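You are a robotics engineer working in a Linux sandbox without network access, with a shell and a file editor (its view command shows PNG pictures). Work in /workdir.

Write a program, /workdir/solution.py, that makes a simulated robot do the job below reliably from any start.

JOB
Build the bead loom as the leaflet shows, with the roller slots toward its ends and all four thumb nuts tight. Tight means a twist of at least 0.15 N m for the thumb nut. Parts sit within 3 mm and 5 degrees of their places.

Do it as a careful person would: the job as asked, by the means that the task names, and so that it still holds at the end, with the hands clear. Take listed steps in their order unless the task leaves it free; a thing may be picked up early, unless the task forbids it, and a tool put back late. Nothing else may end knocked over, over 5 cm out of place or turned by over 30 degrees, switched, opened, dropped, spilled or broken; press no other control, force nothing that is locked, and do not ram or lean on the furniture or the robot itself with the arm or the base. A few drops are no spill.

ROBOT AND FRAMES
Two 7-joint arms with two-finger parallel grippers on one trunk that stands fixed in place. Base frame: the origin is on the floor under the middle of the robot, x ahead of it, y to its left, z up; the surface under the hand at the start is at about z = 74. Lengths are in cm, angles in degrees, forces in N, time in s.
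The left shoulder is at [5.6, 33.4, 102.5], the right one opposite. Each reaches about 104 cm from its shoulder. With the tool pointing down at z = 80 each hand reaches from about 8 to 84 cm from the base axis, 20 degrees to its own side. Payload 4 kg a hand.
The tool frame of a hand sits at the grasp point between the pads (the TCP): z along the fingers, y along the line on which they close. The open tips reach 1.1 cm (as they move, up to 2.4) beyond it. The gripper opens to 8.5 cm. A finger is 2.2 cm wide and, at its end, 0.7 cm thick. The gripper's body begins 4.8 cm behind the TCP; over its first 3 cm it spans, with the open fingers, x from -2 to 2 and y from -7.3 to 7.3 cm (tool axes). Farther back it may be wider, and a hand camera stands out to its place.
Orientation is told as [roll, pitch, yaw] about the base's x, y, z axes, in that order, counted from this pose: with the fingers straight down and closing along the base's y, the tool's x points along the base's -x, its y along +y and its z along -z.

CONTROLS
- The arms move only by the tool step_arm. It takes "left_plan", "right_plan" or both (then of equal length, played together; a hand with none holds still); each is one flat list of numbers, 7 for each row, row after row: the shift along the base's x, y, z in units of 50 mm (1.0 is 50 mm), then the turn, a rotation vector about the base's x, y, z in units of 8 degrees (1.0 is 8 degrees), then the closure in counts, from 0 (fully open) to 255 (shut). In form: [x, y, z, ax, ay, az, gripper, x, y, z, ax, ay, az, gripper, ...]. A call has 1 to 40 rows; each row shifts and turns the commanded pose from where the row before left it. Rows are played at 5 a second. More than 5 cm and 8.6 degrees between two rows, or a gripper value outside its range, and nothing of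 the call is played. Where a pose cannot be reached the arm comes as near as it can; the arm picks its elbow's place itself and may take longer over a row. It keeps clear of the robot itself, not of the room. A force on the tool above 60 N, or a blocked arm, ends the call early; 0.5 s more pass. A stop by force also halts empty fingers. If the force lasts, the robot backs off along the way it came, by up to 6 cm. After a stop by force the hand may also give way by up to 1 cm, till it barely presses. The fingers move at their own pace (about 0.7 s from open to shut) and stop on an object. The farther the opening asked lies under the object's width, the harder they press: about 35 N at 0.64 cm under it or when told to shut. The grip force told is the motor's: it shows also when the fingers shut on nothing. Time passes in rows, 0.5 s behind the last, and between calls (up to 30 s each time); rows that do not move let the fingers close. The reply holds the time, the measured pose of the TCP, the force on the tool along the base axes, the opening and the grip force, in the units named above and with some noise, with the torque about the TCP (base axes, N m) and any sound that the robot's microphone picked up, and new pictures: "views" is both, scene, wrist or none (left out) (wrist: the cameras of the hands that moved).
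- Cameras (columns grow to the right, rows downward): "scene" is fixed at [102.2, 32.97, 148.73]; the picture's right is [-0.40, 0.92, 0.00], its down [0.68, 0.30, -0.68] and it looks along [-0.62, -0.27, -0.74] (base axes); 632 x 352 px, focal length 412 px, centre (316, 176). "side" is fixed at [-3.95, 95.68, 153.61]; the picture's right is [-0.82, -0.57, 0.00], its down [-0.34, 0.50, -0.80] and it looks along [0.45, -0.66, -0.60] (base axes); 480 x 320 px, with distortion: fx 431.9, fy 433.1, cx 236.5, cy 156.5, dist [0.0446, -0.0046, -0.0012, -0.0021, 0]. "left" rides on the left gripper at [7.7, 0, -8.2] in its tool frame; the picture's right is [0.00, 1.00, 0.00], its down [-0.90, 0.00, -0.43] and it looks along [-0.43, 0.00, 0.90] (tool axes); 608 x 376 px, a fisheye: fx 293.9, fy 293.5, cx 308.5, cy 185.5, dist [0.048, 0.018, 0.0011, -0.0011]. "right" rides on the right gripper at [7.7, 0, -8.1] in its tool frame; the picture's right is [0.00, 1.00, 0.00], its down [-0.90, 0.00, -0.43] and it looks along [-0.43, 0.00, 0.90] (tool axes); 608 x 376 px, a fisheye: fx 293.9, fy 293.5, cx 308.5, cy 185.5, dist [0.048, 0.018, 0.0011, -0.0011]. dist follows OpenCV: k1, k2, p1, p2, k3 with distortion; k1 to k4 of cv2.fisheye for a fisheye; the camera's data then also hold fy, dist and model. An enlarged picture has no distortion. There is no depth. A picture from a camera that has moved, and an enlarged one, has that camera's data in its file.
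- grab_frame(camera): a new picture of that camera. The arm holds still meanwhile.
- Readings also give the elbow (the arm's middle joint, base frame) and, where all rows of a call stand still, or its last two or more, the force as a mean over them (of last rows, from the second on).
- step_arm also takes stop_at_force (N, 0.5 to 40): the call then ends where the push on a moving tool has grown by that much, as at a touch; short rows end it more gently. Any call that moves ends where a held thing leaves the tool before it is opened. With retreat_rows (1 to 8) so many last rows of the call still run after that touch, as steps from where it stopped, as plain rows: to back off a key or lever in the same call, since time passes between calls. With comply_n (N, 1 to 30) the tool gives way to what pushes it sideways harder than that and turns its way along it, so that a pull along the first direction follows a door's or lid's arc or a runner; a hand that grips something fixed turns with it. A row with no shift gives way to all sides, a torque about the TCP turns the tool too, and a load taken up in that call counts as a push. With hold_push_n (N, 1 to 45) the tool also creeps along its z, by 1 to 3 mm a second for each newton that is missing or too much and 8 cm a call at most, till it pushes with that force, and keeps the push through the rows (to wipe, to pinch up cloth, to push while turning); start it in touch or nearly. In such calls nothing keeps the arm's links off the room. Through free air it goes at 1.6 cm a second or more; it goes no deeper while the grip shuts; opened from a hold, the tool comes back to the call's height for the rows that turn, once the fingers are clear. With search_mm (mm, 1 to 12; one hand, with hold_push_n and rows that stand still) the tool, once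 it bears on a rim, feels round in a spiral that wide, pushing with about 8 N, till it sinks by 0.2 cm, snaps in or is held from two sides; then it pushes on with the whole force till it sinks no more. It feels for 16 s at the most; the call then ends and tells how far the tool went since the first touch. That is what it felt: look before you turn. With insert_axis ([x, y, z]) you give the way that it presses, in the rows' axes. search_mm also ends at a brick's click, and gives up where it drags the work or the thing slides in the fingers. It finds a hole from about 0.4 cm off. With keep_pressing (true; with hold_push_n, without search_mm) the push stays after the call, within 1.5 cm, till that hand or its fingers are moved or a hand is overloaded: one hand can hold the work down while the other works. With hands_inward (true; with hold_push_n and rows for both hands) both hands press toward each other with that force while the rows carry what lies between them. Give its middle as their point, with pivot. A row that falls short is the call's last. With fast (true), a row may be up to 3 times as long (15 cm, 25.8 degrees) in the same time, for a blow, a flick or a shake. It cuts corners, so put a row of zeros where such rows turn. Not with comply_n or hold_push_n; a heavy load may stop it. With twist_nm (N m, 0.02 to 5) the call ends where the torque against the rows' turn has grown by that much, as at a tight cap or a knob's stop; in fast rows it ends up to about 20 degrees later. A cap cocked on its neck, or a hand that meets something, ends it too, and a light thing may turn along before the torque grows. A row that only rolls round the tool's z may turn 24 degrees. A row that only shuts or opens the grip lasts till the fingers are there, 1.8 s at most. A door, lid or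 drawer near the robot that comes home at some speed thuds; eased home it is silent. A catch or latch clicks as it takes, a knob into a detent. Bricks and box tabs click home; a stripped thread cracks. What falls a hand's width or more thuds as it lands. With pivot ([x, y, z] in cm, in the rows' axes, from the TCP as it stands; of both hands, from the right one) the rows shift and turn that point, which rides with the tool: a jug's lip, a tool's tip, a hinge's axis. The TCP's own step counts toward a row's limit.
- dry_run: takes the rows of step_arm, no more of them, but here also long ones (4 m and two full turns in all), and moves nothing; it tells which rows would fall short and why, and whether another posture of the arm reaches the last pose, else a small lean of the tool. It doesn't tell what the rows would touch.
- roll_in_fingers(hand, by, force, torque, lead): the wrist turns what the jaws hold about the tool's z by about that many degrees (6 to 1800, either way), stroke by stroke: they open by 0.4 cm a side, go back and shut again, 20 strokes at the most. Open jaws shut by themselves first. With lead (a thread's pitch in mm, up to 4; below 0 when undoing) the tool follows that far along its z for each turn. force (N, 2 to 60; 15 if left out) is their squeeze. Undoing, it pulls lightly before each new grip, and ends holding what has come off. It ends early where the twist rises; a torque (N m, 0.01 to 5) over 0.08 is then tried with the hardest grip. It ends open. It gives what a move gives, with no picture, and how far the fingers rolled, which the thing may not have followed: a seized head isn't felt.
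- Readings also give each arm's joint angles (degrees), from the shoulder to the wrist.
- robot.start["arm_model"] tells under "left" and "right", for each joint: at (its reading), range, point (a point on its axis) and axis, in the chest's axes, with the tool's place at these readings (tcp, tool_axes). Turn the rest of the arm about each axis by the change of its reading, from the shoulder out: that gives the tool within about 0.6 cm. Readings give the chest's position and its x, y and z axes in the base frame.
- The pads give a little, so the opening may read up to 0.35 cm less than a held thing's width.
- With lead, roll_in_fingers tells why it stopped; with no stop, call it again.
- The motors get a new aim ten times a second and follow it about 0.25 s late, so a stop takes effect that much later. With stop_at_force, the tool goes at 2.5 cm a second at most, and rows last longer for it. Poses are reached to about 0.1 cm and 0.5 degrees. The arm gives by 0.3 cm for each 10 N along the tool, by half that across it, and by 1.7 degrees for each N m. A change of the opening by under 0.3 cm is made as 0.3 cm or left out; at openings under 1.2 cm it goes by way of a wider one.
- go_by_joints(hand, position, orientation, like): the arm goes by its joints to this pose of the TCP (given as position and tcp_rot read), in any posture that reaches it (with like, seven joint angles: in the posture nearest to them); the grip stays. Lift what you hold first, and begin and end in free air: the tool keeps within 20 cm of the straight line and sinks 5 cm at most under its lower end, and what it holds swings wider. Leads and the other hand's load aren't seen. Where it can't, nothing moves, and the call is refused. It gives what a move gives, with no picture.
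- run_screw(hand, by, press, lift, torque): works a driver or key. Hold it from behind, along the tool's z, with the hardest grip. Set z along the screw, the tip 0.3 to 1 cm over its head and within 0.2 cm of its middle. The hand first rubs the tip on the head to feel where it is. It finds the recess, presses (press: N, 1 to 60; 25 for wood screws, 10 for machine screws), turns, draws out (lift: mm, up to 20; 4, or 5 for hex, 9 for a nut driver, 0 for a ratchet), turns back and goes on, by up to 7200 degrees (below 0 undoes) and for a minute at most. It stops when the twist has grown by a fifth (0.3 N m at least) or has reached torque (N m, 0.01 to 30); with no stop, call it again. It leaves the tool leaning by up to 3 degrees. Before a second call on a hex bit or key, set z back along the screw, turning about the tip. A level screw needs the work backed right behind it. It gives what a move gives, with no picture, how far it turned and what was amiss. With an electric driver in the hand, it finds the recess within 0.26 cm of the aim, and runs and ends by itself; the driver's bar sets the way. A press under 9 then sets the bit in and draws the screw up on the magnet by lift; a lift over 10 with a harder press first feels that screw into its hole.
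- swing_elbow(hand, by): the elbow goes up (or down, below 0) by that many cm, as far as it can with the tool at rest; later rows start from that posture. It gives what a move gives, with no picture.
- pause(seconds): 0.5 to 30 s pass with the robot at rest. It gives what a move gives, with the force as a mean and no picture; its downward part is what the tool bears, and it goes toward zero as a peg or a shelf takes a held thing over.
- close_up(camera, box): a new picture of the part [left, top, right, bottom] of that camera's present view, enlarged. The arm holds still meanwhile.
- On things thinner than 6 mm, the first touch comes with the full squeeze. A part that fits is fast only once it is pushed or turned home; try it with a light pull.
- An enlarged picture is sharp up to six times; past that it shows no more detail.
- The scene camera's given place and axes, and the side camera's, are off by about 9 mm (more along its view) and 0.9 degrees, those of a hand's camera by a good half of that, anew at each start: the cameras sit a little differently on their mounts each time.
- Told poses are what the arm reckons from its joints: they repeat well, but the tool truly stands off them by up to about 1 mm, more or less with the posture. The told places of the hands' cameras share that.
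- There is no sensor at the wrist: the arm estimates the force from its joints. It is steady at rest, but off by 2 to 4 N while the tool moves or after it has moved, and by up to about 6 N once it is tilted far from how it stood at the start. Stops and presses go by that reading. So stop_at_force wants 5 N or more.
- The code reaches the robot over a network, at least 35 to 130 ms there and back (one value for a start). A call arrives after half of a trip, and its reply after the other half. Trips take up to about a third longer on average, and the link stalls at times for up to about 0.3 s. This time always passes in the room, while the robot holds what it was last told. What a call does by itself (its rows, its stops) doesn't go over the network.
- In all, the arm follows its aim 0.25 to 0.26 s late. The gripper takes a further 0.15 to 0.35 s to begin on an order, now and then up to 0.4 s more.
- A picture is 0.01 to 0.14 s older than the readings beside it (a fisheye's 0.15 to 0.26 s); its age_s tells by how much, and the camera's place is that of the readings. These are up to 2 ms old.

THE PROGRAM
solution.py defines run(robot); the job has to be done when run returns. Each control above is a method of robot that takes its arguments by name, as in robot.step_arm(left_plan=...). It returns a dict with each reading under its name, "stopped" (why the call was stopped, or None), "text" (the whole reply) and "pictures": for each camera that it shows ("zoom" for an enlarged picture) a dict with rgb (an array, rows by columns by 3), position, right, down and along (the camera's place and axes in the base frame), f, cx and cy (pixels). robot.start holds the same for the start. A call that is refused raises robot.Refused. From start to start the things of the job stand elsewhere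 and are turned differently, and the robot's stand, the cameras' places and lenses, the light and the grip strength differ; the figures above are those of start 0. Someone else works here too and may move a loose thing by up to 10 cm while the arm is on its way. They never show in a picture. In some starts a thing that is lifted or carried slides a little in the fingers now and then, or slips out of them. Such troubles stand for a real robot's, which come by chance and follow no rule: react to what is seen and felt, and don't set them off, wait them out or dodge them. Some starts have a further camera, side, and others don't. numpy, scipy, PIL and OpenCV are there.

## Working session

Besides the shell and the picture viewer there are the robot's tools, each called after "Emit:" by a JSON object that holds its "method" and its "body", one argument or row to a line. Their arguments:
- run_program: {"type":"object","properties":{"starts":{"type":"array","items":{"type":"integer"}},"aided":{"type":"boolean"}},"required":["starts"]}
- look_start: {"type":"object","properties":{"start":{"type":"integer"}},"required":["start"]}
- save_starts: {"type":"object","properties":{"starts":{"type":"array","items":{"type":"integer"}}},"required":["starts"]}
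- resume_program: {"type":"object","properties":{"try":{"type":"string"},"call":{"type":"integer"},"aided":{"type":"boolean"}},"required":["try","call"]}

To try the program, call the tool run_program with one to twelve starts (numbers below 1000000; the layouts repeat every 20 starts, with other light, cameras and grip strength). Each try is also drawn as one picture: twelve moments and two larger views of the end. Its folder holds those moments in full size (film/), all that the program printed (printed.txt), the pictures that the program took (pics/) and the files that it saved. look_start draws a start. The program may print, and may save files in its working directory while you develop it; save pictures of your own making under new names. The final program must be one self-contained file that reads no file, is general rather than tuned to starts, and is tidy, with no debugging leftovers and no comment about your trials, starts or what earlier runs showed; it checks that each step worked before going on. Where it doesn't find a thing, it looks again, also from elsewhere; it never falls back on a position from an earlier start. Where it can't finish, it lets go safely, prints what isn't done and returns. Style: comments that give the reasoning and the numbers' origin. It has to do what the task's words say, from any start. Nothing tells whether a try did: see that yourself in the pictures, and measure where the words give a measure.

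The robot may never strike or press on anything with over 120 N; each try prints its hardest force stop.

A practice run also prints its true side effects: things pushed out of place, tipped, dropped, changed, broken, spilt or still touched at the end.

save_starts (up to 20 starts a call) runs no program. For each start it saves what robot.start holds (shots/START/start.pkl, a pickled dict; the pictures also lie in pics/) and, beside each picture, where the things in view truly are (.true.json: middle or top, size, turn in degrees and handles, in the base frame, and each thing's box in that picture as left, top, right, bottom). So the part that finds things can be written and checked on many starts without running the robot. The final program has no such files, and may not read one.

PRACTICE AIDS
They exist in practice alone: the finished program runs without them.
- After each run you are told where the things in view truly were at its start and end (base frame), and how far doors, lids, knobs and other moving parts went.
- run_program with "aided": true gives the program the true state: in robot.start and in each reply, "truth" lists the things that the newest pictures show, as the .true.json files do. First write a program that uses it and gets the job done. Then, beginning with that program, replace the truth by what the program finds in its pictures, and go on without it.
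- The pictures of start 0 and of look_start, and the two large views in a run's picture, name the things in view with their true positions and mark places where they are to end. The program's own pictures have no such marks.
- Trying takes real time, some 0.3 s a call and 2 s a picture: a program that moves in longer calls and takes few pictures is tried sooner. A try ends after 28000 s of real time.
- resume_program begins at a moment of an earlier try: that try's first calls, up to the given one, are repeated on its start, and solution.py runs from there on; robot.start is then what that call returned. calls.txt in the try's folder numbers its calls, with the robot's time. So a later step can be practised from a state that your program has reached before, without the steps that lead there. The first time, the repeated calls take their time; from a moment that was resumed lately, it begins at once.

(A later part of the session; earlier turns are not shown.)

Emit:
{"method": "run_program", "body": {
  "starts": [60,61,62,63,65,67,70,71,72,73,74,75],
  "aided": true
}}

```text
start 60: the program ran to its end; ended at 1558 s after 756 calls; force stops 0; side effects: none; picture: runs/030_start60/film.png
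truly, at the start (base frame, cm): loom base middle [59.2, 7.7, 75.0], turned 90.0 degrees; loom cheek middle [44.1, 31.5, 79.0], turned -98.0 degrees; loom cheek middle [49.6, 30.7, 79.0], turned -98.0 degrees; loom cheek middle [55.2, 29.9, 79.0], turned -98.0 degrees; loom cheek middle [60.7, 29.2, 79.0], turned -98.0 degrees; warp roller middle [61.8, -12.9, 75.8], turned -85.0 degrees; warp comb middle [40.7, 8.0, 74.9], turned -61.0 degrees; warp roller middle [54.4, -29.1, 75.2], turned -160.0 degrees; warp comb middle [44.7, -13.4, 74.9], turned 78.0 degrees; thumb nut middle [51.8, 38.8, 75.0], turned -146.0 degrees; thumb nut middle [69.4, 15.9, 75.0], turned 61.0 degrees; thumb nut middle [45.6, -4.4, 75.0], turned -65.0 degrees; thumb nut middle [69.1, 6.8, 75.0], turned 139.0 degrees; cheek rack middle [52.4, 30.3, 74.8], turned -98.0 degrees; roller rest middle [62.1, -15.9, 74.5], turned -85.0 degrees
truly, at the end (base frame, cm): loom base middle [59.1, 7.7, 75.0], turned 90.0 degrees; loom cheek middle [63.1, -3.0, 79.3], turned -90.0 degrees; loom cheek middle [55.2, -3.1, 79.3], turned -90.0 degrees; loom cheek middle [55.1, 18.5, 79.3], turned 89.0 degrees; loom cheek middle [63.1, 18.5, 79.3], turned 89.0 degrees; warp roller middle [59.2, 20.0, 80.0], turned 90.0 degrees; warp comb middle [59.1, -1.6, 82.9], turned -89.0 degrees; warp roller middle [59.2, -4.6, 80.0], turned 90.0 degrees; warp comb middle [59.2, 16.8, 82.9], turned 90.0 degrees; thumb nut middle [63.1, 16.9, 84.1], turned -111.0 degrees; thumb nut middle [55.2, -1.5, 84.1], turned -171.0 degrees; thumb nut middle [63.1, -1.4, 84.1], turned -78.0 degrees; thumb nut middle [55.1, 16.9, 84.1], turned -109.0 degrees; cheek rack middle [52.4, 30.3, 74.8], turned -98.0 degrees
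352 Trouble: a roller slipped out of the fingers.
done 12 1457
recheck -0.7/z0.04 -1.1/z0.03 -1.0/z0.07 -0.5/z-0.04 squeeze 35.5

start 61: the program did not end by itself; ended at 98 s after 45 calls; force stops 0; side effects: none; picture: runs/030_start61/film.png
truly, at the start (base frame, cm): loom base middle [62.2, 1.3, 75.0], turned -100.0 degrees; loom cheek middle [51.2, 31.5, 79.0], turned -106.0 degrees; loom cheek middle [56.5, 30.0, 79.0], turned -106.0 degrees; loom cheek middle [61.9, 28.4, 79.0], turned -106.0 degrees; loom cheek middle [67.3, 26.8, 79.0], turned -106.0 degrees; warp roller middle [72.0, -22.4, 75.8], turned -9.0 degrees; warp comb middle [48.0, -18.9, 74.9], turned -36.0 degrees; warp roller middle [69.9, -37.4, 75.5], turned 172.0 degrees; warp comb middle [54.5, -41.1, 74.9], turned -168.0 degrees; thumb nut middle [48.1, -7.1, 75.0], turned -22.0 degrees; thumb nut middle [74.6, 22.5, 75.0], turned 129.0 degrees; thumb nut middle [74.3, -4.1, 75.0], turned -163.0 degrees; thumb nut middle [44.3, -29.6, 75.0], turned -171.0 degrees; cheek rack middle [59.2, 29.2, 74.8], turned -106.0 degrees; roller rest middle [67.0, -26.5, 74.5], turned -90.0 degrees
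truly, at the end (base frame, cm): loom base middle [62.2, 1.3, 75.0], turned -100.0 degrees; loom cheek middle [51.2, 31.5, 79.0], turned -106.0 degrees; loom cheek middle [56.5, 30.0, 79.0], turned -106.0 degrees; loom cheek middle [61.9, 28.4, 79.0], turned -106.0 degrees; loom cheek middle [67.3, 26.8, 79.0], turned -106.0 degrees; warp roller middle [72.0, -22.4, 75.8], turned -9.0 degrees; warp comb middle [48.0, -18.9, 74.9], turned -36.0 degrees; warp roller middle [69.9, -37.4, 75.5], turned 172.0 degrees; warp comb middle [54.5, -41.1, 74.9], turned -168.0 degrees; thumb nut middle [48.1, -7.1, 75.0], turned -22.0 degrees; thumb nut middle [74.6, 22.5, 75.0], turned 129.0 degrees; thumb nut middle [74.3, -4.1, 75.0], turned -163.0 degrees; thumb nut middle [44.3, -29.6, 75.0], turned -171.0 degrees; cheek rack middle [59.2, 29.2, 74.8], turned -106.0 degrees; thread spool middle [92.0, 39.0, 76.2], turned 180.0 degrees; thread spool middle [90.0, 45.0, 76.2], turned 180.0 degrees

start 62: the program ran to its end; ended at 1610 s after 782 calls; force stops 0; side effects: none; picture: runs/030_start62/film.png
truly, at the start (base frame, cm): loom base middle [51.5, 9.0, 75.0], turned -90.0 degrees; loom cheek middle [48.2, 37.1, 79.0], turned -88.0 degrees; loom cheek middle [53.7, 37.3, 79.0], turned -88.0 degrees; loom cheek middle [59.3, 37.6, 79.0], turned -88.0 degrees; loom cheek middle [64.9, 37.8, 79.0], turned -88.0 degrees; warp roller middle [38.6, 7.3, 75.2], turned 157.0 degrees; warp comb middle [39.5, -5.6, 74.9], turned 21.0 degrees; warp roller middle [50.1, -31.1, 75.2], turned -127.0 degrees; warp comb middle [38.0, -23.5, 74.9], turned 86.0 degrees; thumb nut middle [31.3, 2.4, 75.0], turned 126.0 degrees; thumb nut middle [49.3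, 28.1, 75.0], turned 139.0 degrees; thumb nut middle [39.5, 23.0, 75.0], turned 123.0 degrees; thumb nut middle [61.7, 7.8, 75.0], turned 39.0 degrees; cheek rack middle [56.5, 37.5, 74.8], turned -88.0 degrees; roller rest middle [56.0, -19.0, 74.5], turned -99.0 degrees; leaflet middle [76.2, 7.7, 87.3], turned -90.0 degrees
truly, at the end (base frame, cm): loom base middle [51.2, 9.1, 75.0], turned -91.0 degrees; loom cheek middle [55.0, -1.8, 79.3], turned -91.0 degrees; loom cheek middle [47.0, -1.6, 79.3], turned -92.0 degrees; loom cheek middle [47.5, 19.9, 79.3], turned 89.0 degrees; loom cheek middle [55.5, 19.8, 79.3], turned 88.0 degrees; warp roller middle [51.4, 21.5, 80.0], turned -90.0 degrees; warp comb middle [51.4, 18.3, 82.9], turned 90.0 degrees; warp roller middle [51.1, -3.3, 80.0], turned -91.0 degrees; warp comb middle [51.1, -0.2, 82.9], turned -92.0 degrees; thumb nut middle [47.5, 18.3, 84.1], turned -178.0 degrees; thumb nut middle [55.4, 18.2, 84.1], turned -178.0 degrees; thumb nut middle [55.0, -0.2, 84.1], turned -175.0 degrees; thumb nut middle [47.1, 0.0, 84.1], turned 63.0 degrees; cheek rack middle [56.5, 37.5, 74.8], turned -88.0 degrees; roller rest middle [56.0, -19.0, 74.5], turned -99.0 degrees
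424 Trouble: a roller slipped out of the fingers.
done 12 1514
recheck -1.0/z0.04 -1.0/z0.03 -0.9/z0.08 -0.9/z0.04 squeeze 36.8

start 63: the program ran to its end; ended at 1492 s after 789 calls; force stops 0; side effects: none; picture: runs/030_start63/film.png
truly, at the start (base frame, cm): loom base middle [46.5, 4.0, 75.0], turned -90.0 degrees; loom cheek middle [35.7, 33.4, 79.0], turned -86.0 degrees; loom cheek middle [41.3, 33.8, 79.0], turned -86.0 degrees; loom cheek middle [46.9, 34.1, 79.0], turned -86.0 degrees; loom cheek middle [52.5, 34.5, 79.0], turned -86.0 degrees; warp roller middle [55.7, -1.1, 75.2], turned -3.0 degrees; warp comb middle [31.8, -14.0, 74.9], turned -2.0 degrees; warp roller middle [48.3, -37.2, 75.2], turned -106.0 degrees; warp comb middle [33.2, -31.8, 74.9], turned 156.0 degrees; thumb nut middle [39.4, -15.7, 75.0], turned -101.0 degrees; thumb nut middle [34.5, 6.9, 75.0], turned 61.0 degrees; thumb nut middle [32.7, -4.4, 75.0], turned 37.0 degrees; thumb nut middle [26.8, -3.5, 75.0], turned -145.0 degrees; cheek rack middle [44.1, 33.9, 74.8], turned -86.0 degrees; roller rest middle [52.0, -21.5, 74.5], turned -90.0 degrees; leaflet middle [69.7, 12.9, 87.3], turned -89.0 degrees
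truly, at the end (base frame, cm): loom base middle [46.2, 4.1, 75.0], turned -91.0 degrees; loom cheek middle [42.1, -6.7, 79.3], turned -91.0 degrees; loom cheek middle [50.1, -6.7, 79.3], turned -91.0 degrees; loom cheek middle [42.4, 14.9, 79.3], turned 89.0 degrees; loom cheek middle [50.4, 14.9, 79.3], turned 88.0 degrees; warp roller middle [46.1, -8.4, 80.0], turned -90.0 degrees; warp comb middle [46.4, 13.4, 82.9], turned 90.0 degrees; warp roller middle [46.4, 16.6, 80.0], turned -90.0 degrees; warp comb middle [46.1, -5.1, 82.9], turned 90.0 degrees; thumb nut middle [50.1, -5.1, 84.1], turned 180.0 degrees; thumb nut middle [42.4, 13.3, 84.1], turned 120.0 degrees; thumb nut middle [42.2, -5.1, 84.1], turned -32.0 degrees; thumb nut middle [50.3, 13.3, 84.1], turned -120.0 degrees; cheek rack middle [44.1, 33.9, 74.8], turned -86.0 degrees; roller rest middle [52.0, -21.5, 74.5], turned -90.0 degrees; thread spool middle [75.0, 50.0, 76.2], turned -180.0 degrees
428 Trouble: a comb lies too near to something for the grip that was meant.
455 Trouble: a comb lies too near to something for the grip that was meant.
done 12 1399
recheck -1.2/z0.05 -1.1/z0.02 -0.3/z0.06 -0.9/z0.10 squeeze 40.6

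start 65: the program ran to its end; ended at 1236 s after 402 calls; force stops 0; side effects: none; picture: runs/030_start65/film.png
truly, at the start (base frame, cm): loom base middle [59.0, -0.8, 75.0], turned -113.0 degrees; loom cheek middle [49.7, 24.3, 79.0], turned -87.0 degrees; loom cheek middle [55.3, 24.6, 79.0], turned -87.0 degrees; loom cheek middle [60.9, 24.9, 79.0], turned -87.0 degrees; loom cheek middle [66.5, 25.2, 79.0], turned -87.0 degrees; warp roller middle [54.0, -38.0, 75.2], turned 62.0 degrees; warp comb middle [42.5, -19.2, 74.9], turned 11.0 degrees; warp roller middle [79.8, -31.5, 75.2], turned 44.0 degrees; warp comb middle [40.4, -32.5, 74.9], turned -176.0 degrees; thumb nut middle [39.4, 11.9, 75.0], turned 66.0 degrees; thumb nut middle [41.0, 20.9, 75.0], turned -169.0 degrees; thumb nut middle [36.7, -8.2, 75.0], turned -98.0 degrees; thumb nut middle [43.9, -9.6, 75.0], turned -7.0 degrees; cheek rack middle [58.1, 24.7, 74.8], turned -87.0 degrees; roller rest middle [62.0, -26.5, 74.5], turned -90.0 degrees
truly, at the end (base frame, cm): loom base middle [59.0, -0.8, 75.0], turned -113.0 degrees; loom cheek middle [59.6, 10.7, 79.3], turned 67.0 degrees; loom cheek middle [58.5, -12.3, 79.3], turned -113.0 degrees; loom cheek middle [67.0, 7.5, 79.3], turned -113.0 degrees; loom cheek middle [51.1, -9.1, 79.3], turned -113.0 degrees; warp roller middle [54.3, -12.1, 80.0], turned -113.0 degrees; warp comb middle [42.5, -19.2, 74.9], turned 11.0 degrees; warp roller middle [43.7, 0.9, 75.2], turned -91.0 degrees; warp comb middle [40.4, -32.5, 74.9], turned -176.0 degrees; thumb nut middle [39.4, 11.9, 75.0], turned 66.0 degrees; thumb nut middle [41.0, 20.9, 75.0], turned -169.0 degrees; thumb nut middle [36.7, -8.2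, 75.0], turned -98.0 degrees; thumb nut middle [43.9, -9.6, 75.0], turned -7.0 degrees; cheek rack middle [58.1, 24.7, 74.8], turned -87.0 degrees; roller rest middle [62.0, -26.5, 74.5], turned -90.0 degrees
441 Trouble: the right hand fell short.
544 Trouble: the roller in the fingers is not to be made out.
686 Trouble: a roller slipped out of the fingers.
780 Trouble: a roller is not where it was seen.
1025 Trouble: the roller in the fingers is not to be made out.
1165 Trouble: the left hand fell short.
done 5 1210
recheck squeeze 31.7

start 67: the program ran to its end; ended at 1471 s after 738 calls; force stops 0; side effects: none; picture: runs/030_start67/film.png
truly, at the start (base frame, cm): loom base middle [50.4, -2.8, 75.0], turned -90.0 degrees; loom cheek middle [48.0, 30.2, 79.0], turned -100.0 degrees; loom cheek middle [53.6, 29.2, 79.0], turned -100.0 degrees; loom cheek middle [59.1, 28.3, 79.0], turned -100.0 degrees; loom cheek middle [64.6, 27.4, 79.0], turned -100.0 degrees; warp roller middle [56.8, -39.7, 75.2], turned -112.0 degrees; warp comb middle [60.6, -5.9, 74.9], turned 171.0 degrees; warp roller middle [39.7, -36.2, 75.2], turned -164.0 degrees; warp comb middle [35.5, -3.2, 74.9], turned -100.0 degrees; thumb nut middle [34.4, 17.0, 75.0], turned 144.0 degrees; thumb nut middle [33.0, 5.5, 75.0], turned 31.0 degrees; thumb nut middle [46.7, -25.6, 75.0], turned -95.0 degrees; thumb nut middle [37.4, -25.6, 75.0], turned 39.0 degrees; cheek rack middle [56.3, 28.8, 74.8], turned -100.0 degrees; roller rest middle [57.0, -26.5, 74.5], turned -90.0 degrees; leaflet middle [75.5, -6.7, 87.3], turned -91.0 degrees
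truly, at the end (base frame, cm): loom base middle [50.0, -2.8, 75.0], turned -91.0 degrees; loom cheek middle [45.9, -13.5, 79.3], turned -92.0 degrees; loom cheek middle [53.9, -13.6, 79.3], turned -91.0 degrees; loom cheek middle [46.2, 8.1, 79.3], turned 88.0 degrees; loom cheek middle [54.2, 8.0, 79.3], turned 89.0 degrees; warp roller middle [50.3, 9.6, 80.0], turned -91.0 degrees; warp comb middle [50.0, -11.9, 82.9], turned 89.0 degrees; warp roller middle [50.0, -15.1, 80.0], turned -91.0 degrees; warp comb middle [50.2, 6.4, 82.9], turned -90.0 degrees; thumb nut middle [53.9, -12.0, 84.1], turned 153.0 degrees; thumb nut middle [54.1, 6.4, 84.1], turned -25.0 degrees; thumb nut middle [46.2, 6.5, 84.1], turned 35.0 degrees; thumb nut middle [45.9, -11.9, 84.1], turned 93.0 degrees; cheek rack middle [56.3, 28.8, 74.8], turned -100.0 degrees; roller rest middle [57.0, -26.5, 74.5], turned -90.0 degrees
done 12 1374
recheck -1.3/z0.08 -1.2/z0.04 -1.0/z0.05 -0.8/z-0.01 squeeze 42.5

start 70: the program ran to its end; ended at 1438 s after 754 calls; force stops 0; side effects: none; picture: runs/030_start70/film.png
truly, at the start (base frame, cm): loom base middle [39.3, 8.8, 75.0], turned -86.0 degrees; loom cheek middle [34.9, 34.2, 79.0], turned -81.0 degrees; loom cheek middle [40.4, 35.1, 79.0], turned -81.0 degrees; loom cheek middle [45.9, 35.9, 79.0], turned -81.0 degrees; loom cheek middle [51.5, 36.8, 79.0], turned -81.0 degrees; warp roller middle [38.5, -30.7, 75.2], turned -13.0 degrees; warp comb middle [32.9, -18.3, 74.9], turned -103.0 degrees; warp roller middle [50.8, -30.4, 75.2], turned 75.0 degrees; warp comb middle [23.3, -11.4, 74.9], turned 178.0 degrees; thumb nut middle [27.9, -6.1, 75.0], turned -126.0 degrees; thumb nut middle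 [51.2, -0.2, 75.0], turned 176.0 degrees; thumb nut middle [26.7, 26.1, 75.0], turned -92.0 degrees; thumb nut middle [28.5, 2.3, 75.0], turned -120.0 degrees; roller rest middle [47.0, -16.5, 74.5], turned -90.0 degrees; cheek rack middle [43.2, 35.5, 74.8], turned -81.0 degrees; leaflet middle [67.1, 12.8, 87.3], turned -91.0 degrees
truly, at the end (base frame, cm): loom base middle [39.2, 8.8, 75.0], turned -86.0 degrees; loom cheek middle [36.0, -2.2, 79.3], turned -86.0 degrees; loom cheek middle [34.5, 19.3, 79.3], turned 93.0 degrees; loom cheek middle [43.9, -1.7, 79.3], turned -86.0 degrees; loom cheek middle [42.5, 19.9, 79.3], turned 94.0 degrees; warp roller middle [38.4, 21.1, 80.0], turned 94.0 degrees; warp comb middle [38.6, 18.0, 82.9], turned -86.0 degrees; warp roller middle [40.1, -3.6, 80.0], turned -86.0 degrees; warp comb middle [39.9, -0.3, 82.9], turned 95.0 degrees; thumb nut middle [35.9, -0.6, 84.1], turned -104.0 degrees; thumb nut middle [42.6, 18.3, 84.1], turned 133.0 degrees; thumb nut middle [43.8, -0.1, 84.1], turned -166.0 degrees; thumb nut middle [34.6, 17.7, 84.1], turned -104.0 degrees; cheek rack middle [43.2, 35.5, 74.8], turned -81.0 degrees; thread spool middle [70.0, 55.0, 76.2], turned 180.0 degrees; thread spool middle [72.0, 49.0, 76.2], turned 180.0 degrees
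364 Trouble: the right hand fell short.
done 12 1344
recheck -0.5/z0.01 +0.6/z0.00 -0.7/z0.08 -0.5/z0.02 squeeze 29.7

start 71: the program ran to its end; ended at 1642 s after 827 calls; force stops 0; side effects: none; picture: runs/030_start71/film.png
truly, at the start (base frame, cm): loom base middle [58.3, -1.0, 75.0], turned 92.0 degrees; loom cheek middle [52.8, 20.5, 79.0], turned -87.0 degrees; loom cheek middle [58.4, 20.8, 79.0], turned -87.0 degrees; loom cheek middle [64.0, 21.0, 79.0], turned -87.0 degrees; loom cheek middle [69.6, 21.3, 79.0], turned -87.0 degrees; warp roller middle [54.6, -20.9, 75.2], turned 78.0 degrees; warp comb middle [39.4, -45.1, 74.9], turned 92.0 degrees; warp roller middle [39.9, -28.3, 75.2], turned 73.0 degrees; warp comb middle [43.2, -37.6, 74.9], turned 88.0 degrees; thumb nut middle [44.2, -10.9, 75.0], turned 50.0 degrees; thumb nut middle [37.6, 0.5, 75.0], turned 87.0 degrees; thumb nut middle [39.0, -20.8, 75.0], turned 133.0 degrees; thumb nut middle [43.2, 7.8, 75.0], turned -121.0 degrees; cheek rack middle [61.2, 20.9, 74.8], turned -87.0 degrees; roller rest middle [57.0, -31.5, 74.5], turned -90.0 degrees; leaflet middle [77.6, -6.6, 87.3], turned -90.0 degrees
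truly, at the end (base frame, cm): loom base middle [58.3, -1.0, 75.0], turned 91.0 degrees; loom cheek middle [62.5, -11.7, 79.3], turned -90.0 degrees; loom cheek middle [54.0, 9.7, 79.3], turned 91.0 degrees; loom cheek middle [54.5, -11.9, 79.3], turned -89.0 degrees; loom cheek middle [62.0, 9.9, 79.3], turned 90.0 degrees; warp roller middle [57.9, 11.4, 80.0], turned -88.0 degrees; warp comb middle [58.4, -10.3, 82.9], turned 92.0 degrees; warp roller middle [58.5, -13.5, 80.0], turned 91.0 degrees; warp comb middle [58.0, 8.2, 82.9], turned -87.0 degrees; thumb nut middle [62.0, 8.3, 84.1], turned 146.0 degrees; thumb nut middle [54.5, -10.3, 84.1], turned -1.0 degrees; thumb nut middle [54.1, 8.1, 84.1], turned 151.0 degrees; thumb nut middle [62.5, -10.1, 84.1], turned 179.0 degrees; roller rest middle [57.0, -31.5, 74.5], turned -90.0 degrees; cheek rack middle [61.2, 20.9, 74.8], turned -87.0 degrees
478 Trouble: a thumb nut slipped out of the fingers.
done 12 1541
recheck -1.1/z0.06 -3.3/z0.01 -0.6/z0.05 -1.6/z-0.03 squeeze 42.8

start 72: the program ran to its end; ended at 1609 s after 798 calls; force stops 0; side effects: none; picture: runs/030_start72/film.png
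truly, at the start (base frame, cm): loom base middle [46.0, -5.8, 75.0], turned -91.0 degrees; loom cheek middle [43.7, 21.7, 79.0], turned -79.0 degrees; loom cheek middle [49.2, 22.7, 79.0], turned -79.0 degrees; loom cheek middle [54.7, 23.8, 79.0], turned -79.0 degrees; loom cheek middle [60.2, 24.8, 79.0], turned -79.0 degrees; warp roller middle [49.8, -27.4, 75.8], turned -79.0 degrees; warp comb middle [33.9, -25.6, 74.9], turned -180.0 degrees; warp roller middle [34.9, -36.4, 75.2], turned 94.0 degrees; warp comb middle [48.9, -45.5, 74.9], turned 75.0 degrees; thumb nut middle [34.4, 18.9, 75.0], turned 139.0 degrees; thumb nut middle [30.5, -11.2, 75.0], turned 156.0 degrees; thumb nut middle [36.1, 1.8, 75.0], turned -83.0 degrees; thumb nut middle [55.6, 5.9, 75.0], turned -95.0 degrees; leaflet middle [71.6, -14.8, 87.3], turned -93.0 degrees; roller rest middle [50.4, -30.3, 74.5], turned -79.0 degrees; cheek rack middle [52.0, 23.3, 74.8], turned -79.0 degrees
truly, at the end (base frame, cm): loom base middle [46.0, -5.7, 75.0], turned -91.0 degrees; loom cheek middle [49.8, -16.6, 79.3], turned -91.0 degrees; loom cheek middle [50.1, 5.1, 79.3], turned 88.0 degrees; loom cheek middle [41.9, -16.4, 79.3], turned -92.0 degrees; loom cheek middle [42.2, 5.1, 79.3], turned 89.0 degrees; warp roller middle [45.9, -18.0, 80.0], turned -91.0 degrees; warp comb middle [45.9, -15.0, 82.9], turned -90.0 degrees; warp roller middle [46.3, 6.6, 80.0], turned -91.0 degrees; warp comb middle [46.2, 3.5, 82.9], turned 91.0 degrees; thumb nut middle [50.1, 3.5, 84.1], turned 28.0 degrees; thumb nut middle [41.9, -14.8, 84.1], turned 121.0 degrees; thumb nut middle [42.1, 3.5, 84.1], turned 0.0 degrees; thumb nut middle [49.8, -15.0, 84.1], turned 31.0 degrees; roller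 rest middle [50.4, -30.4, 74.5], turned -80.0 degrees; cheek rack middle [52.0, 23.3, 74.8], turned -79.0 degrees; thread spool middle [75.0, 40.0, 76.2], turned -180.0 degrees
321 Trouble: a cheek does not sit in its place.
787 Trouble: the fingers did not close on a thumb nut as they should.
done 12 1518
recheck -1.0/z0.10 -0.6/z0.04 -1.2/z0.07 -3.7/z0.00 squeeze 37.7

start 73: the program ran to its end; ended at 1432 s after 775 calls; force stops 0; side effects: none; picture: runs/030_start73/film.png
truly, at the start (base frame, cm): loom base middle [54.7, -4.0, 75.0], turned -86.0 degrees; loom cheek middle [51.4, 18.5, 79.0], turned -84.0 degrees; loom cheek middle [56.9, 19.1, 79.0], turned -84.0 degrees; loom cheek middle [62.5, 19.7, 79.0], turned -84.0 degrees; loom cheek middle [68.1, 20.2, 79.0], turned -84.0 degrees; warp roller middle [67.2, -33.6, 75.8], turned -165.0 degrees; warp comb middle [67.5, -9.4, 74.9], turned 18.0 degrees; warp roller middle [44.4, -39.5, 75.2], turned 59.0 degrees; warp comb middle [48.2, -25.4, 74.9], turned 60.0 degrees; thumb nut middle [60.5, 28.0, 75.0], turned -44.0 degrees; thumb nut middle [41.4, -7.2, 75.0], turned -176.0 degrees; thumb nut middle [67.2, 4.2, 75.0], turned 58.0 degrees; thumb nut middle [37.5, 1.1, 75.0], turned -129.0 degrees; cheek rack middle [59.7, 19.4, 74.8], turned -84.0 degrees; roller rest middle [61.5, -32.9, 74.5], turned -91.0 degrees
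truly, at the end (base frame, cm): loom base middle [54.5, -4.0, 75.0], turned -86.0 degrees; loom cheek middle [59.2, -14.5, 79.3], turned -86.0 degrees; loom cheek middle [51.3, -15.1, 79.3], turned -86.0 degrees; loom cheek middle [49.7, 6.4, 79.3], turned 93.0 degrees; loom cheek middle [57.7, 7.0, 79.3], turned 94.0 degrees; warp roller middle [55.5, -16.3, 80.0], turned 94.0 degrees; warp comb middle [55.2, -13.2, 82.9], turned -85.0 degrees; warp roller middle [53.5, 8.3, 80.0], turned -84.0 degrees; warp comb middle [53.9, 5.1, 82.9], turned 95.0 degrees; thumb nut middle [57.8, 5.4, 84.1], turned -17.0 degrees; thumb nut middle [59.1, -12.9, 84.1], turned -139.0 degrees; thumb nut middle [49.8, 4.8, 84.1], turned 101.0 degrees; thumb nut middle [51.2, -13.5, 84.1], turned 161.0 degrees; roller rest middle [61.5, -32.9, 74.5], turned -91.0 degrees; cheek rack middle [59.7, 19.4, 74.8], turned -84.0 degrees
done 12 1334
recheck -1.0/z0.05 +2.2/z0.05 -0.8/z0.02 -1.0/z0.02 squeeze 39.5

start 74: the program ran to its end; ended at 1581 s after 657 calls; force stops 0; side effects: none; picture: runs/030_start74/film.png
truly, at the start (base frame, cm): loom base middle [50.3, -3.2, 75.0], turned 90.0 degrees; loom cheek middle [47.5, 21.5, 79.0], turned -62.0 degrees; loom cheek middle [52.4, 24.1, 79.0], turned -62.0 degrees; loom cheek middle [57.4, 26.7, 79.0], turned -62.0 degrees; loom cheek middle [62.3, 29.3, 79.0], turned -62.0 degrees; warp roller middle [61.4, -7.4, 75.2], turned 179.0 degrees; warp comb middle [42.1, -22.4, 74.9], turned -91.0 degrees; warp roller middle [40.9, -43.7, 75.2], turned 19.0 degrees; warp comb middle [41.6, -31.7, 74.9], turned -108.0 degrees; thumb nut middle [34.4, 22.8, 75.0], turned -104.0 degrees; thumb nut middle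 [32.3, -26.3, 75.0], turned 33.0 degrees; thumb nut middle [35.8, -11.7, 75.0], turned 96.0 degrees; thumb nut middle [63.9, 3.9, 75.0], turned 179.0 degrees; cheek rack middle [54.9, 25.4, 74.8], turned -62.0 degrees; roller rest middle [57.0, -26.5, 74.5], turned -90.0 degrees; leaflet middle [77.9, -1.0, 87.3], turned -90.0 degrees
truly, at the end (base frame, cm): loom base middle [50.3, -3.2, 75.0], turned 90.0 degrees; loom cheek middle [54.3, 7.6, 79.3], turned 90.0 degrees; loom cheek middle [46.2, 7.5, 79.3], turned 90.0 degrees; loom cheek middle [46.4, -14.0, 79.3], turned -90.0 degrees; loom cheek middle [54.4, -14.0, 79.3], turned -91.0 degrees; warp roller middle [50.5, -15.7, 80.0], turned 91.0 degrees; warp comb middle [50.2, 6.0, 82.9], turned 90.0 degrees; warp roller middle [50.3, 9.3, 80.0], turned -90.0 degrees; warp comb middle [50.3, -12.5, 82.9], turned 91.0 degrees; thumb nut middle [36.9, 0.4, 75.3], turned 30.0 degrees; thumb nut middle [54.4, -12.4, 84.1], turned 73.0 degrees; thumb nut middle [46.4, -12.4, 84.1], turned 74.0 degrees; thumb nut middle [40.1, 8.5, 75.3], turned 33.0 degrees; roller rest middle [57.0, -26.5, 74.5], turned -90.0 degrees; cheek rack middle [54.9, 25.4, 74.8], turned -62.0 degrees
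511 Trouble: a thumb nut slipped out of the fingers.
783 Trouble: a thumb nut slipped out of the fingers.
848 Trouble: what looked like a thumb nut is none.
927 Trouble: what looked like a thumb nut is none.
1444 Trouble: the right arm has no posture for the grip that was meant.
1478 Trouble: a thumb nut slipped out of the fingers.
1566 Trouble: a thumb nut slipped out of the fingers.
1570 Trouble: the right hand fell short.
1572 Trouble: the right hand fell short.
1573 Trouble: the right hand fell short.
1574 Trouble: the right hand fell short.
1575 Trouble: the right hand fell short.
1576 Trouble: the right hand fell short.
1577 Trouble: the right hand fell short.
1578 Trouble: the right hand fell short.
1579 Trouble: the right hand fell short.
1580 Trouble: the right hand fell short.
done 10 1580
  File "solution.py", line 1561, in use
    self.park(other)
    ~~~~~~~~~^^^^^^^
  File "solution.py", line 1555, in park
    self.travel(hand, spot)
    ~~~~~~~~~~~^^^^^^^^^^^^
  File "solution.py", line 1547, in travel
    hand.follow(way(hand.aim, over, hand.spin(hand.aim, over), 3.0 if hand.load else 4.0))
    ~~~~~~~~~~~^^^^^^^^^^^^^^^^^^^^^^^^^^^^^^^^^^^^^^^^^^^^^^^^^^^^^^^^^^^^^^^^^^^^^^^^^^^
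  File "solution.py", line 886, in follow
    raise Trouble(f'the {self.side} hand {"met something" if stopped else "fell short"}', self.pose[:3, 3])
<run_path>.Trouble: the right hand fell short

start 75: the program did not end by itself; ended at 95 s after 45 calls; force stops 0; side effects: none; picture: runs/030_start75/film.png
truly, at the start (base frame, cm): loom base middle [56.4, 5.7, 75.0], turned 76.0 degrees; loom cheek middle [46.1, 31.8, 79.0], turned -73.0 degrees; loom cheek middle [51.4, 33.4, 79.0], turned -73.0 degrees; loom cheek middle [56.8, 35.1, 79.0], turned -73.0 degrees; loom cheek middle [62.2, 36.7, 79.0], turned -73.0 degrees; warp roller middle [45.4, -35.7, 75.2], turned -43.0 degrees; warp comb middle [36.2, -4.1, 74.9], turned 168.0 degrees; warp roller middle [47.6, -25.3, 75.5], turned -68.0 degrees; warp comb middle [41.8, -14.2, 74.9], turned -86.0 degrees; thumb nut middle [35.4, 11.4, 75.0], turned -102.0 degrees; thumb nut middle [41.9, -4.6, 75.0], turned 41.0 degrees; thumb nut middle [42.8, 10.3, 75.0], turned -133.0 degrees; thumb nut middle [41.6, -18.7, 75.0], turned -11.0 degrees; cheek rack middle [54.1, 34.3, 74.8], turned -73.0 degrees; roller rest middle [59.1, -21.4, 74.5], turned -86.0 degrees; leaflet middle [77.9, 4.0, 87.3], turned -90.0 degrees
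truly, at the end (base frame, cm): loom base middle [56.4, 5.7, 75.0], turned 76.0 degrees; loom cheek middle [46.1, 31.8, 79.0], turned -73.0 degrees; loom cheek middle [51.4, 33.4, 79.0], turned -73.0 degrees; loom cheek middle [56.8, 35.1, 79.0], turned -73.0 degrees; loom cheek middle [62.2, 36.7, 79.0], turned -73.0 degrees; warp roller middle [45.4, -35.7, 75.2], turned -43.0 degrees; warp comb middle [36.2, -4.1, 74.9], turned 168.0 degrees; warp roller middle [47.6, -25.3, 75.5], turned -68.0 degrees; warp comb middle [41.8, -14.2, 74.9], turned -86.0 degrees; thumb nut middle [35.4, 11.4, 75.0], turned -102.0 degrees; thumb nut middle [41.9, -4.6, 75.0], turned 41.0 degrees; thumb nut middle [42.8, 10.3, 75.0], turned -133.0 degrees; thumb nut middle [41.6, -18.7, 75.0], turned -11.0 degrees; cheek rack middle [54.1, 34.3, 74.8], turned -73.0 degrees; thread spool middle [82.0, 44.0, 76.2], turned -180.0 degrees; thread spool middle [80.0, 50.0, 76.2], turned -180.0 degrees
```

```bash
cd /workdir && for s in 61 75; do echo == $s; ls runs/030_start$s | head -30; tail -8 runs/030_start$s/log.txt; cat runs/030_start$s/printed.txt | tail; tail -3 runs/030_start$s/calls.txt; done; free -g; nproc
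```

```text
== 61
calls.txt
d000_calibrate.jpg
d001_calibrate.jpg
d002_calibrate.jpg
d003_calibrate.jpg
d004_calibrate.jpg
d005_calibrate.jpg
d006_calibrate.jpg
d007_calibrate.jpg
film
film.png
joints.txt
log.txt
pics
printed.txt
solution.py
stock0045.pkl
    39 #19   camera [  7.3   -0.42  -8.23 -20.34 -20.08  87.82] base [62.17  1.29 73.99  0.    0.   79.96]
    39 #19 calibrate right
    50 #22    calibrate [ 0.2   0.08  0.42 -0.31 -0.56  0.  ] sh 0.93 n 386 d004 
    54 #24    calibrate [ 0.14 -0.18  0.43 -0.45  0.09 -0.09] sh 1.00 n 324 d005 
    58 #26    calibrate [-0.02 -0.16  0.44  0.04  0.52  0.06] sh 1.00 n 314 d006 
    62 #28    calibrate [-0.21  0.04  0.29  0.61 -0.15  0.19] sh 1.00 n 411 d007 
    62 #28   camera [  7.4   -0.08  -8.   -19.36 -19.94  88.44] base [62.19  1.33 74.11  0.    0.   80.03]
    62 #28 survey
43 96.0 s grab_frame
44 98.2 s step_arm
45 98.4 s grab_frame
== 75
calls.txt
d000_calibrate.jpg
d001_calibrate.jpg
d002_calibrate.jpg
d003_calibrate.jpg
d004_calibrate.jpg
d005_calibrate.jpg
d006_calibrate.jpg
d007_calibrate.jpg
film
film.png
joints.txt
log.txt
pics
printed.txt
solution.py
stock0045.pkl
    36 #19   camera [  6.95  -0.16  -7.93 -20.32 -20.2   88.15] base [56.43  5.61 73.83  0.    0.   75.49]
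    36 #19 calibrate right
    47 #22    calibrate [-0.19 -0.04 -0.09 -0.91  0.09  0.34] sh 0.97 n 378 d004 
    51 #24    calibrate [ 0.09  0.35 -0.    0.19  0.54  0.43] sh 1.00 n 319 d005 
    55 #26    calibrate [ 0.33  0.2  -0.06  0.42 -0.15  0.28] sh 1.00 n 296 d006 
    59 #28    calibrate [ 0.23 -0.01 -0.15 -0.01 -0.86  0.02] sh 0.99 n 404 d007 
    59 #28   camera [  7.49  -0.04  -8.46 -20.34 -19.37  88.66] base [56.38  5.71 74.    0.    0.   75.59]
    59 #28 survey
43 92.3 s grab_frame
44 94.5 s step_arm
45 94.5 s grab_frame
               total        used        free      shared  buff/cache   available
Mem:               3           0           3           0           0           3
Swap:              0           0           0
2
```

```bash
cd /workdir && cat src/f_search.py
```

```text
# ---------------------------------------------------------------------------
# Finding things on the table
# ---------------------------------------------------------------------------

NEAR, FAR, SIDE = 12.0, 100.0, 70.0    # the part of the room that is mapped: a little more than the hands reach


def lattice(step, z):
    x, y = np.meshgrid(np.arange(NEAR, FAR, step), np.arange(-SIDE, SIDE, step), indexing='ij')
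    return np.dstack([x, y, np.full(x.shape, z)])


class Table:
    """The table's height and outline. The floor has the colour of wood, so parts are sought on the table alone."""
    DEPTH = 60.0    # its far edge doesn't show: another table of the same grey stands against it

    def __init__(self, views, z):
        self.z = z
        points = lattice(1.0, z)
        grey = other = 0
        for view in views:
            flat = points.reshape(-1, 3)
            seen, shown = view.sees(flat), view.shows('grey', flat)
            grey, other = grey + (seen & shown), other + (seen & ~shown)
        # Grey things off the table's plane fall on another place in each view, and are outvoted.
        bare = (grey > 2 * other).reshape(points.shape[:2]).astype(np.uint8)
        self.bare = cv2.morphologyEx(bare, cv2.MORPH_OPEN, np.ones((3, 3), np.uint8))
        # The table stands square to the robot: its near edge is the first row that is grey over half a metre.
        rows = np.flatnonzero(self.bare.sum(1) > 50)
        if not len(rows):
            raise Trouble('the table is not in view')
        columns = np.flatnonzero(self.bare[rows[0]:rows[0] + 12].sum(0) >= 6)
        self.low = points[rows[0], columns[0], :2]
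        self.high = points[rows[0], columns[-1], :2] + [self.DEPTH, 0]

    def holds(self, points, margin=0.0):
        return ((points[..., :2] >= self.low + margin) & (points[..., :2] <= self.high - margin)).all(-1)


class Relief:
    """The height of the things over each spot of the table, every thing grown by a margin.

    A hand that is clear of the relief can also come and go straight up.
    """
    CELL = 0.2

    def __init__(self, z, things, margin=0.0):
        self.heights = np.full((int((FAR - NEAR) / self.CELL), int(2 * SIDE / self.CELL)), z, np.float32)
        for thing in things:
            shape = thing.kind.bulk.moved(thing.pose) if margin else thing.shape
            i, j = np.transpose(self.cells(np.array([shape.corners.min(0) - margin, shape.corners.max(0) + margin])))
            rows, columns = np.mgrid[i[0]:j[0] + 1, i[1]:j[1] + 1]
            spots = np.dstack([rows, columns]) * self.CELL + [NEAR, -SIDE]
            for planes in shape.solids:
                rise = np.where(np.abs(planes[:, 2]) < 1e-6, 1e-6, planes[:, 2])
                bounds = (planes[:, 3] + margin - spots @ planes[:, :2].T) / rise
                top, bottom = bounds[..., rise > 0].min(2), bounds[..., rise < 0].max(2)
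                self.heights[rows, columns] = np.maximum(self.heights[rows, columns], np.where(top >= bottom, top, z))

    def cells(self, points):
        cells = np.rint((points[..., :2] - [NEAR, -SIDE]) / self.CELL).astype(int)
        return tuple(np.clip(cells[..., k], 0, self.heights.shape[k] - 1) for k in (0, 1))

    def under(self, points):
        return self.heights[self.cells(points)]

    def clearance(self, points):
        return float((points[..., 2] - self.under(points)).min())


def watching(views, thing, known):
    """The three nearest views that show a good part of the thing's place."""
    marks = apply(thing.pose, thing.kind.marks)
    return sorted((v for v in views if v.sees(marks, known).mean() > 0.3), key=lambda v: norm(v.eye - marks[0]))[:3]


def confirm(views, guess, known, reach):
    """The fit of a thing within reach of the guess, or None unless most of its outline and colour show there."""
    views = watching(views, guess, known)
    if not views:
        return None
    spread = [1, 1, 0.5, 6, 6, 8] if guess.kind.holds else [1.5, 1.5, 0.4, 0.3, 0.3, 4]    # a part may lie tilted
    match = refine(views, guess.kind.shape, guess.pose, spread, reach, known, pose(guess.middle))
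    marks = apply(match.pose, guess.kind.marks)
    colours = np.concatenate([v.shows(guess.kind.colour, marks)[v.sees(marks, known)] for v in views])
    return match if match.likely and len(colours) and colours.mean() > 0.45 else None


def spring_side(views, T, known):
    """A comb's bar fits as well upside down. Of the two poses this is the one that has the spring on the mottled face.

    The ratio of red to green strays by 0.1 over the coils and by 0.01 over the bare bar, in light as in shade.
    """
    def mottle(T):
        face = apply(T, [(x, y, COMB_TOP) for x, y in product(np.linspace(-2, 2, 41), np.linspace(-0.6, 0.6, 13))])
        score = 0
        for view in views:
            red, green, _ = view.sample(view.tones, view.project(face)).T
            facing = max(unit(view.eye - T[:3, 3]) @ T[:3, 2], 0)
            score += facing * view.sees(face, known).all() * (np.std(red / green) - 0.04)
        return score
    return max((T, T @ shift(z=COMB_TOP) @ turn(180)), key=mottle)


def overlap(thing, other):
    """Whether one's marks lie inside the other, which two real things can't."""
    return any(b.shape.contains(apply(a.pose, a.kind.marks), 0.1).mean() > 0.3
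               for a, b in ((thing, other), (other, thing)))


UPRIGHT, FALLEN, LEANING = range(3)    # the ways of lying, from the likeliest on


class Hunt:
    """A search for things of one kind among the known things, all over the table or within (point, radius)."""

    def __init__(self, views, kind, table, things, within=None):
        self.views, self.kind, self.things, self.known = views, kind, things, solids_of(things)
        self.step = 0.35 if kind.holds else 0.7
        bearers = things if kind.holds else []
        self.floor, self.props = Relief(table.z, bearers), Relief(table.z, bearers, 0.4)
        spots = lattice(self.step, table.z).reshape(-1, 3)
        spots = spots[table.holds(spots, -3)]
        if within is not None:
            spots = spots[np.linalg.norm(spots[:, :2] - within[0][:2], axis=1) < within[1]]
        # Each spot is left to the three cameras that were nearest to it.
        self.spots, self.leads = spots, []
        self.watched = np.array([np.linalg.norm(spots - view.eye, axis=1) for view in views]).argsort(0).argsort(0) < 3

    def turns(self, way):
        """The poses in which the kind may lie, with its middle at the origin: a list of yaws for each attitude."""
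        kind, apart = self.kind, min(15, np.degrees(1.5 * self.step / self.kind.radius))
        for rest, flips, yaws in kind.rests:
            centred = shift(*-apply(rest, kind.marks[0])) @ rest
            if way == LEANING:
                for tilt, sides in ((14, 6), (28, 10), (42, 12)):
                    for side in np.arange(sides) * 360 / sides:
                        tilted = turn(tilt) @ turn(z=side) @ centred
                        yield [turn(z=yaw) @ tilted for yaw in np.arange(0, 360, 1.5 * apart)]
            elif (flips > 0) == (way == FALLEN):
                yield [turn(z=yaw) @ centred for yaw in np.arange(*yaws, apart)]

    def tinted(self, height):
        """The spots that show the kind's colour at this height over the table or a bearer, and which views see them."""
        raised = self.floor.under(self.spots) - self.spots[:, 2]
        beside = np.array([(0, 0, 0), *oblong((-0.45, 0.45), (-0.45, 0.45), 0)])    # the middle itself may glint
        middles, shown = self.spots + (height + raised[:, None]) * UP, np.zeros(len(raised), bool)
        for view, mine in zip(self.views, self.watched):
            for which, points in ((mine, middles), (mine & (raised > 0), self.spots + height * UP)):
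                hit = view.shows(self.kind.colour, points[which, None] + beside).any(1)
                hit[hit] = view.sees(points[which][hit], self.known)
                shown[which] |= hit
        seen = [view.sees(middles[shown], self.known) for view in self.views]
        return self.spots[shown], self.watched[:, shown] & seen

    def settle(self, spots, lying, leaning):
        """Lets the thing down over each spot. Returns where its middle comes to rest, and whether it would stay."""
        probes = apply(lying, self.kind.probes)
        cells = self.floor.cells(spots[:, None] + probes)
        heights = (self.floor.heights[cells] - probes[:, 2]).max(1)
        stays = np.ones(len(heights), bool)
        if leaning:    # seen from any side, something has to bear it beyond its middle
            touching = heights[:, None] + probes[:, 2] < self.props.heights[cells] + 0.3
            stays = (touching.astype(np.float32) @ (probes[:, :2] @ circle(0, 0, 0, 1, 8)[:, :2].T > -0.3)).all(1)
        return np.c_[spots[:, :2], heights], stays

    def hunches(self, lying, spots, seen, leaning):
        """The places at which the pictures best back the thing lying so, by colour and edges: rows of (score, pose)."""
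        kind = self.kind
        seeds, stays = self.settle(spots, lying, leaning)
        scores = np.zeros(len(seeds))
        tiles = np.floor(seeds / max(8, kind.radius)) @ [10000, 100, 1]
        for view, mine in zip(self.views, seen):
            likely = np.flatnonzero(mine & stays)
            likely = likely[view.shows(kind.colour, seeds[likely, None] + apply(lying, kind.marks)).mean(1) >= 0.55]
            for tile in np.unique(tiles[likely]):    # the outline changes little over a tile
                group = likely[tiles[likely] == tile]
                anchor = seeds[group[len(group) // 2]]
                moves = np.tile(np.eye(4), (len(group), 1, 1))
                moves[:, :3, 3] = seeds[group] - anchor
                means, count = support(view, kind.shape, pose(anchor) @ lying, moves, self.step / 2, self.known)
                scores[group] += means * min(1.0, count / (12 * kind.radius)) ** 0.5    # a scrap fits anywhere
        scores /= seen.sum(0) + 0.3    # the mean over the views, with a slight leaning to more of them
        best = [i for tile in np.unique(tiles[scores > 0]) for i in np.argsort(-scores * (tiles == tile))[:6]]
        return [(scores[i], pose(seeds[i]) @ lying) for i in best if scores[i] > 0]

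    def fits(self, way, tries):
        """Fits from about so many of the best hunches, leaving out those that are like one tried before."""
        guesses = []
        for attitude, yaws in enumerate(self.turns(way)):
            spots, seen = self.tinted(-apply(yaws[0], self.kind.probes)[:, 2].min())
            guesses += [(score, attitude, T) for lying in yaws
                        for score, T in self.hunches(lying, spots, seen, way == LEANING)]
        tried = []
        for score, attitude, T in sorted(guesses, key=lambda guess: -guess[0]):
            guess = Thing(self.kind, T)
            alike = [t for a, t in tried
                     if a == attitude and norm(t.middle - guess.middle) < 0.6 * self.kind.radius + 0.5]
            if len(alike) < 3 and not any(norm(t.middle - guess.middle) < 3 * self.step and gap(t.pose, T)[1] < 20
                                          for t in alike):
                tried.append((attitude, guess))
                self.leads.append((score, guess.middle))
                if len(tried) >= tries:
                    break
        return self.confirmed([guess.pose for _, guess in tried])

    def narrow(self):
        """Keeps just the spots round the two best leads so far: a part that leans looks much like one that lies."""
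        reach, places = self.kind.radius / 2 + 1.5, []
        for _, point in sorted(self.leads, key=lambda lead: -lead[0]):
            if len(places) < 2 and all(norm(point[:2] - place) > reach for place in places):
                places.append(point[:2])
        near = (np.linalg.norm(self.spots[:, None, :2] - np.reshape(places, (-1, 2)), axis=2) < reach).any(1)
        self.spots, self.watched = self.spots[near], self.watched[:, near]

    def confirmed(self, poses):
        """The fits near these poses that are likely and that leave the known things their room."""
        fits = filter(None, (confirm(self.views, Thing(self.kind, T), self.known, 2 * self.step) for T in poses))
        return [fit for fit in fits if not any(overlap(Thing(self.kind, fit.pose), thing) for thing in self.things)]

    def best(self, fits, wanted):
        """Up to wanted things from these fits, the surest first."""
        found = []
        for fit in sorted(fits, key=lambda fit: -fit.evidence):
            thing = Thing(self.kind, fit.pose)
            if len(found) < wanted and not any(overlap(thing, other) for other in found):
                found.append(thing)
        return found


class Bench:
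    """What is known to be on the table: the base with its filled seats, and the other things."""

    def __init__(self, table):
        self.table, self.base, self.seats, self.others, self.in_hand = table, None, seats(), [], None
        self.stocked = False    # until the first stock is taken nothing has been touched, so nothing has fallen
        self.phantoms = []    # what was taken for a part until it was seen from nearby

    def things(self, but=()):
        built = [Thing(s.kind, self.base.pose @ s.pose) for s in self.seats if s.filled and s not in but]
        return [t for t in [self.base, *self.others] if t and t not in but] + built

    def loom(self, but=()):
        """What is built so far, in the base's frame. Only sure cheeks add edges: the other parts have too much play."""
        return sum(((s.kind.shape if s.kind is CHEEK and s.done else s.kind.shape.only_solids()).moved(s.pose)
                    for s in self.seats if s.filled and s not in but), BASE.shape)

    def doubt(self, seat):
        """Something is amiss at this seat, so all that a falling part can knock out at its end is to be looked over.

        That is the roller, the cheeks until a comb pins them, and the comb until a nut does.
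        """
        end = [s for s in self.seats if s.filled and s.pose[0, 3] * seat.pose[0, 3] > 0]
        built = [s.kind for s in end]
        loose = ROLLER, None if NUT in built else COMB if COMB in built else CHEEK
        for other in end:
            other.done &= other.kind not in loose

    def of_kind(self, kind):
        return [thing for thing in self.others if thing.kind is kind]

    def missing(self, kind):
        needed = sum(s.kind is kind and not s.filled for s in self.seats) if kind.holds else 1
        return max(needed - len(self.of_kind(kind)) - (self.in_hand is kind), 0)

    def open_seats(self, kind):
        """The empty seats of a kind, if it is that kind's turn."""
        empty = [seat for seat in self.seats if not seat.filled]
        return [seat for seat in empty if seat.kind is kind is empty[0].kind]

    def set_base(self, T):
        """The base lies flat on the table, whatever a fit says. Its ends are alike, so it keeps the nearer heading."""
        yaw = bearing(T[:3, 0])
        if self.base and abs(wrap(yaw - bearing(self.base.pose[:3, 0]))) > 90:
            yaw += 180
        self.base = Thing(BASE, shift(*T[:2, 3], self.table.z) @ turn(z=yaw))

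    def find_base(self, views):
        """Fits the loom where it was, or else seeks it all over the table.

        That is done in each view by itself, since cameras that aren't calibrated yet disagree by a centimetre or two.
        """
        known = solids_of(self.others)
        near = watching(views, self.base, known) if self.base else []
        match = near and refine(near, self.loom(), self.base.pose, [1, 1, 0.3, 0.3, 0.3, 3], 0.6, known)
        if match and match.likely:
            return self.set_base(match.pose)
        fits = [fit for view in views for fit in Hunt([view], BASE, self.table, []).fits(UPRIGHT, 10)]
        if not fits:
            raise Trouble('the base is not to be seen')
        self.set_base(max(fits, key=lambda fit: fit.evidence).pose)

    def find_in_rack(self, views):
        """The rack has four slots across it, 5.6 cm apart. Cheeks in it hide each other, so all count as blocking."""
        for rack in self.of_kind(RACK):
            slots = [Thing(CHEEK, rack.pose @ shift(x, 0, 1.75) @ turn(z=90)) for x in (-8.4, -2.8, 2.8, 8.4)]
            empty = [slot for slot in slots if not any(overlap(slot, cheek) for cheek in self.of_kind(CHEEK))]
            for slot in empty:
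                known = solids_of([t for t in self.things() if t.kind is not CHEEK]
                                  + [other for other in slots if other is not slot])
                fits = [confirm(views, Thing(CHEEK, slot.pose @ turn(z=yaw)), known, 0.5) for yaw in (0, 180)]
                if any(fits) and self.missing(CHEEK):
                    self.others.append(Thing(CHEEK, max(filter(None, fits), key=lambda m: m.share).pose))

    def seek(self, views, kind, wanted, within, guesses=()):
        """Up to wanted things of a kind that stand upright; if it is their turn, however they may have fallen."""
        hunt = Hunt(views, kind, self.table, self.things(), within)
        landings = [self.base.pose @ seat.landing for seat in self.open_seats(kind)] if self.stocked else []
        fits = hunt.confirmed([*guesses, *landings]) + hunt.fits(UPRIGHT, 6 * wanted + 4)
        if landings:
            fits += hunt.fits(FALLEN, 6 * wanted + 16)
            if len(hunt.best([fit for fit in fits if fit.share > SURE], wanted)) < wanted:
                hunt.narrow()
                fits += hunt.fits(LEANING, 40)
        phantoms = [thing.middle for thing in self.phantoms if thing.kind is kind]
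        fits = [fit for fit in fits if all(norm(Thing(kind, fit.pose).middle - p) > 1.5 for p in phantoms)]
        return hunt.best(fits, wanted)

    def inspect(self, views, part):
        """Finds how a part in doubt truly lies. One that has dropped right into a seat has filled it."""
        self.others.remove(part)
        found = self.seek(views, part.kind, 1, (part.middle, part.kind.radius / 2 + 1.5), [part.pose])
        if not found:
            self.phantoms.append(part)
            raise Trouble(f'what looked like a {part.kind.name} is none', part.middle)
        part = found[0]
        if part.kind is COMB:
            part.pose = spring_side(views, part.pose, solids_of(self.things()))
        for seat in self.open_seats(part.kind):
            beside, askew = seat.misfit(inverse(self.base.pose) @ part.pose)
            if beside < 0.2 and askew < 3:
                seat.filled, seat.done = True, part.kind is not NUT
                return
        self.others.append(part)

    def take_stock(self, views, within=None):
        """Checks that the things are where they were and seeks the missing ones, all over or within (point, radius)."""
        def concerned(thing):
            return within is None or norm((thing.middle - within[0])[:2]) < within[1] and thing.kind is not LEAFLET
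        if not self.base or concerned(self.base):
            self.find_base(views)
        gone = []
        for thing in list(filter(concerned, self.others)):
            known = solids_of(self.things(but=[thing]))
            match = confirm(views, thing, known, 0.6)
            if not match and watching(views, thing, known):
                self.others.remove(thing)
                gone.append(thing)
            elif match and norm(Thing(thing.kind, match.pose).middle - thing.middle) > 0.5:
                thing.pose, thing.in_doubt = match.pose, True
        for kind in (LEAFLET, RACK, REST):
            if self.missing(kind):    # one that isn't found again still has to be kept clear of
                self.others += self.seek(views, kind, 1, within) or [thing for thing in gone if thing.kind is kind]
        self.find_in_rack(views)
        # The kind whose turn it is comes last: once the others are known, they can't be taken for a fallen one.
        for kind in sorted((COMB, ROLLER, NUT, CHEEK), key=lambda kind: bool(self.open_seats(kind))):
            if self.missing(kind):
                found = self.seek(views, kind, self.missing(kind), within)
                self.others += [Thing(kind, thing.pose, in_doubt=self.stocked) for thing in found]
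        self.stocked = True
```

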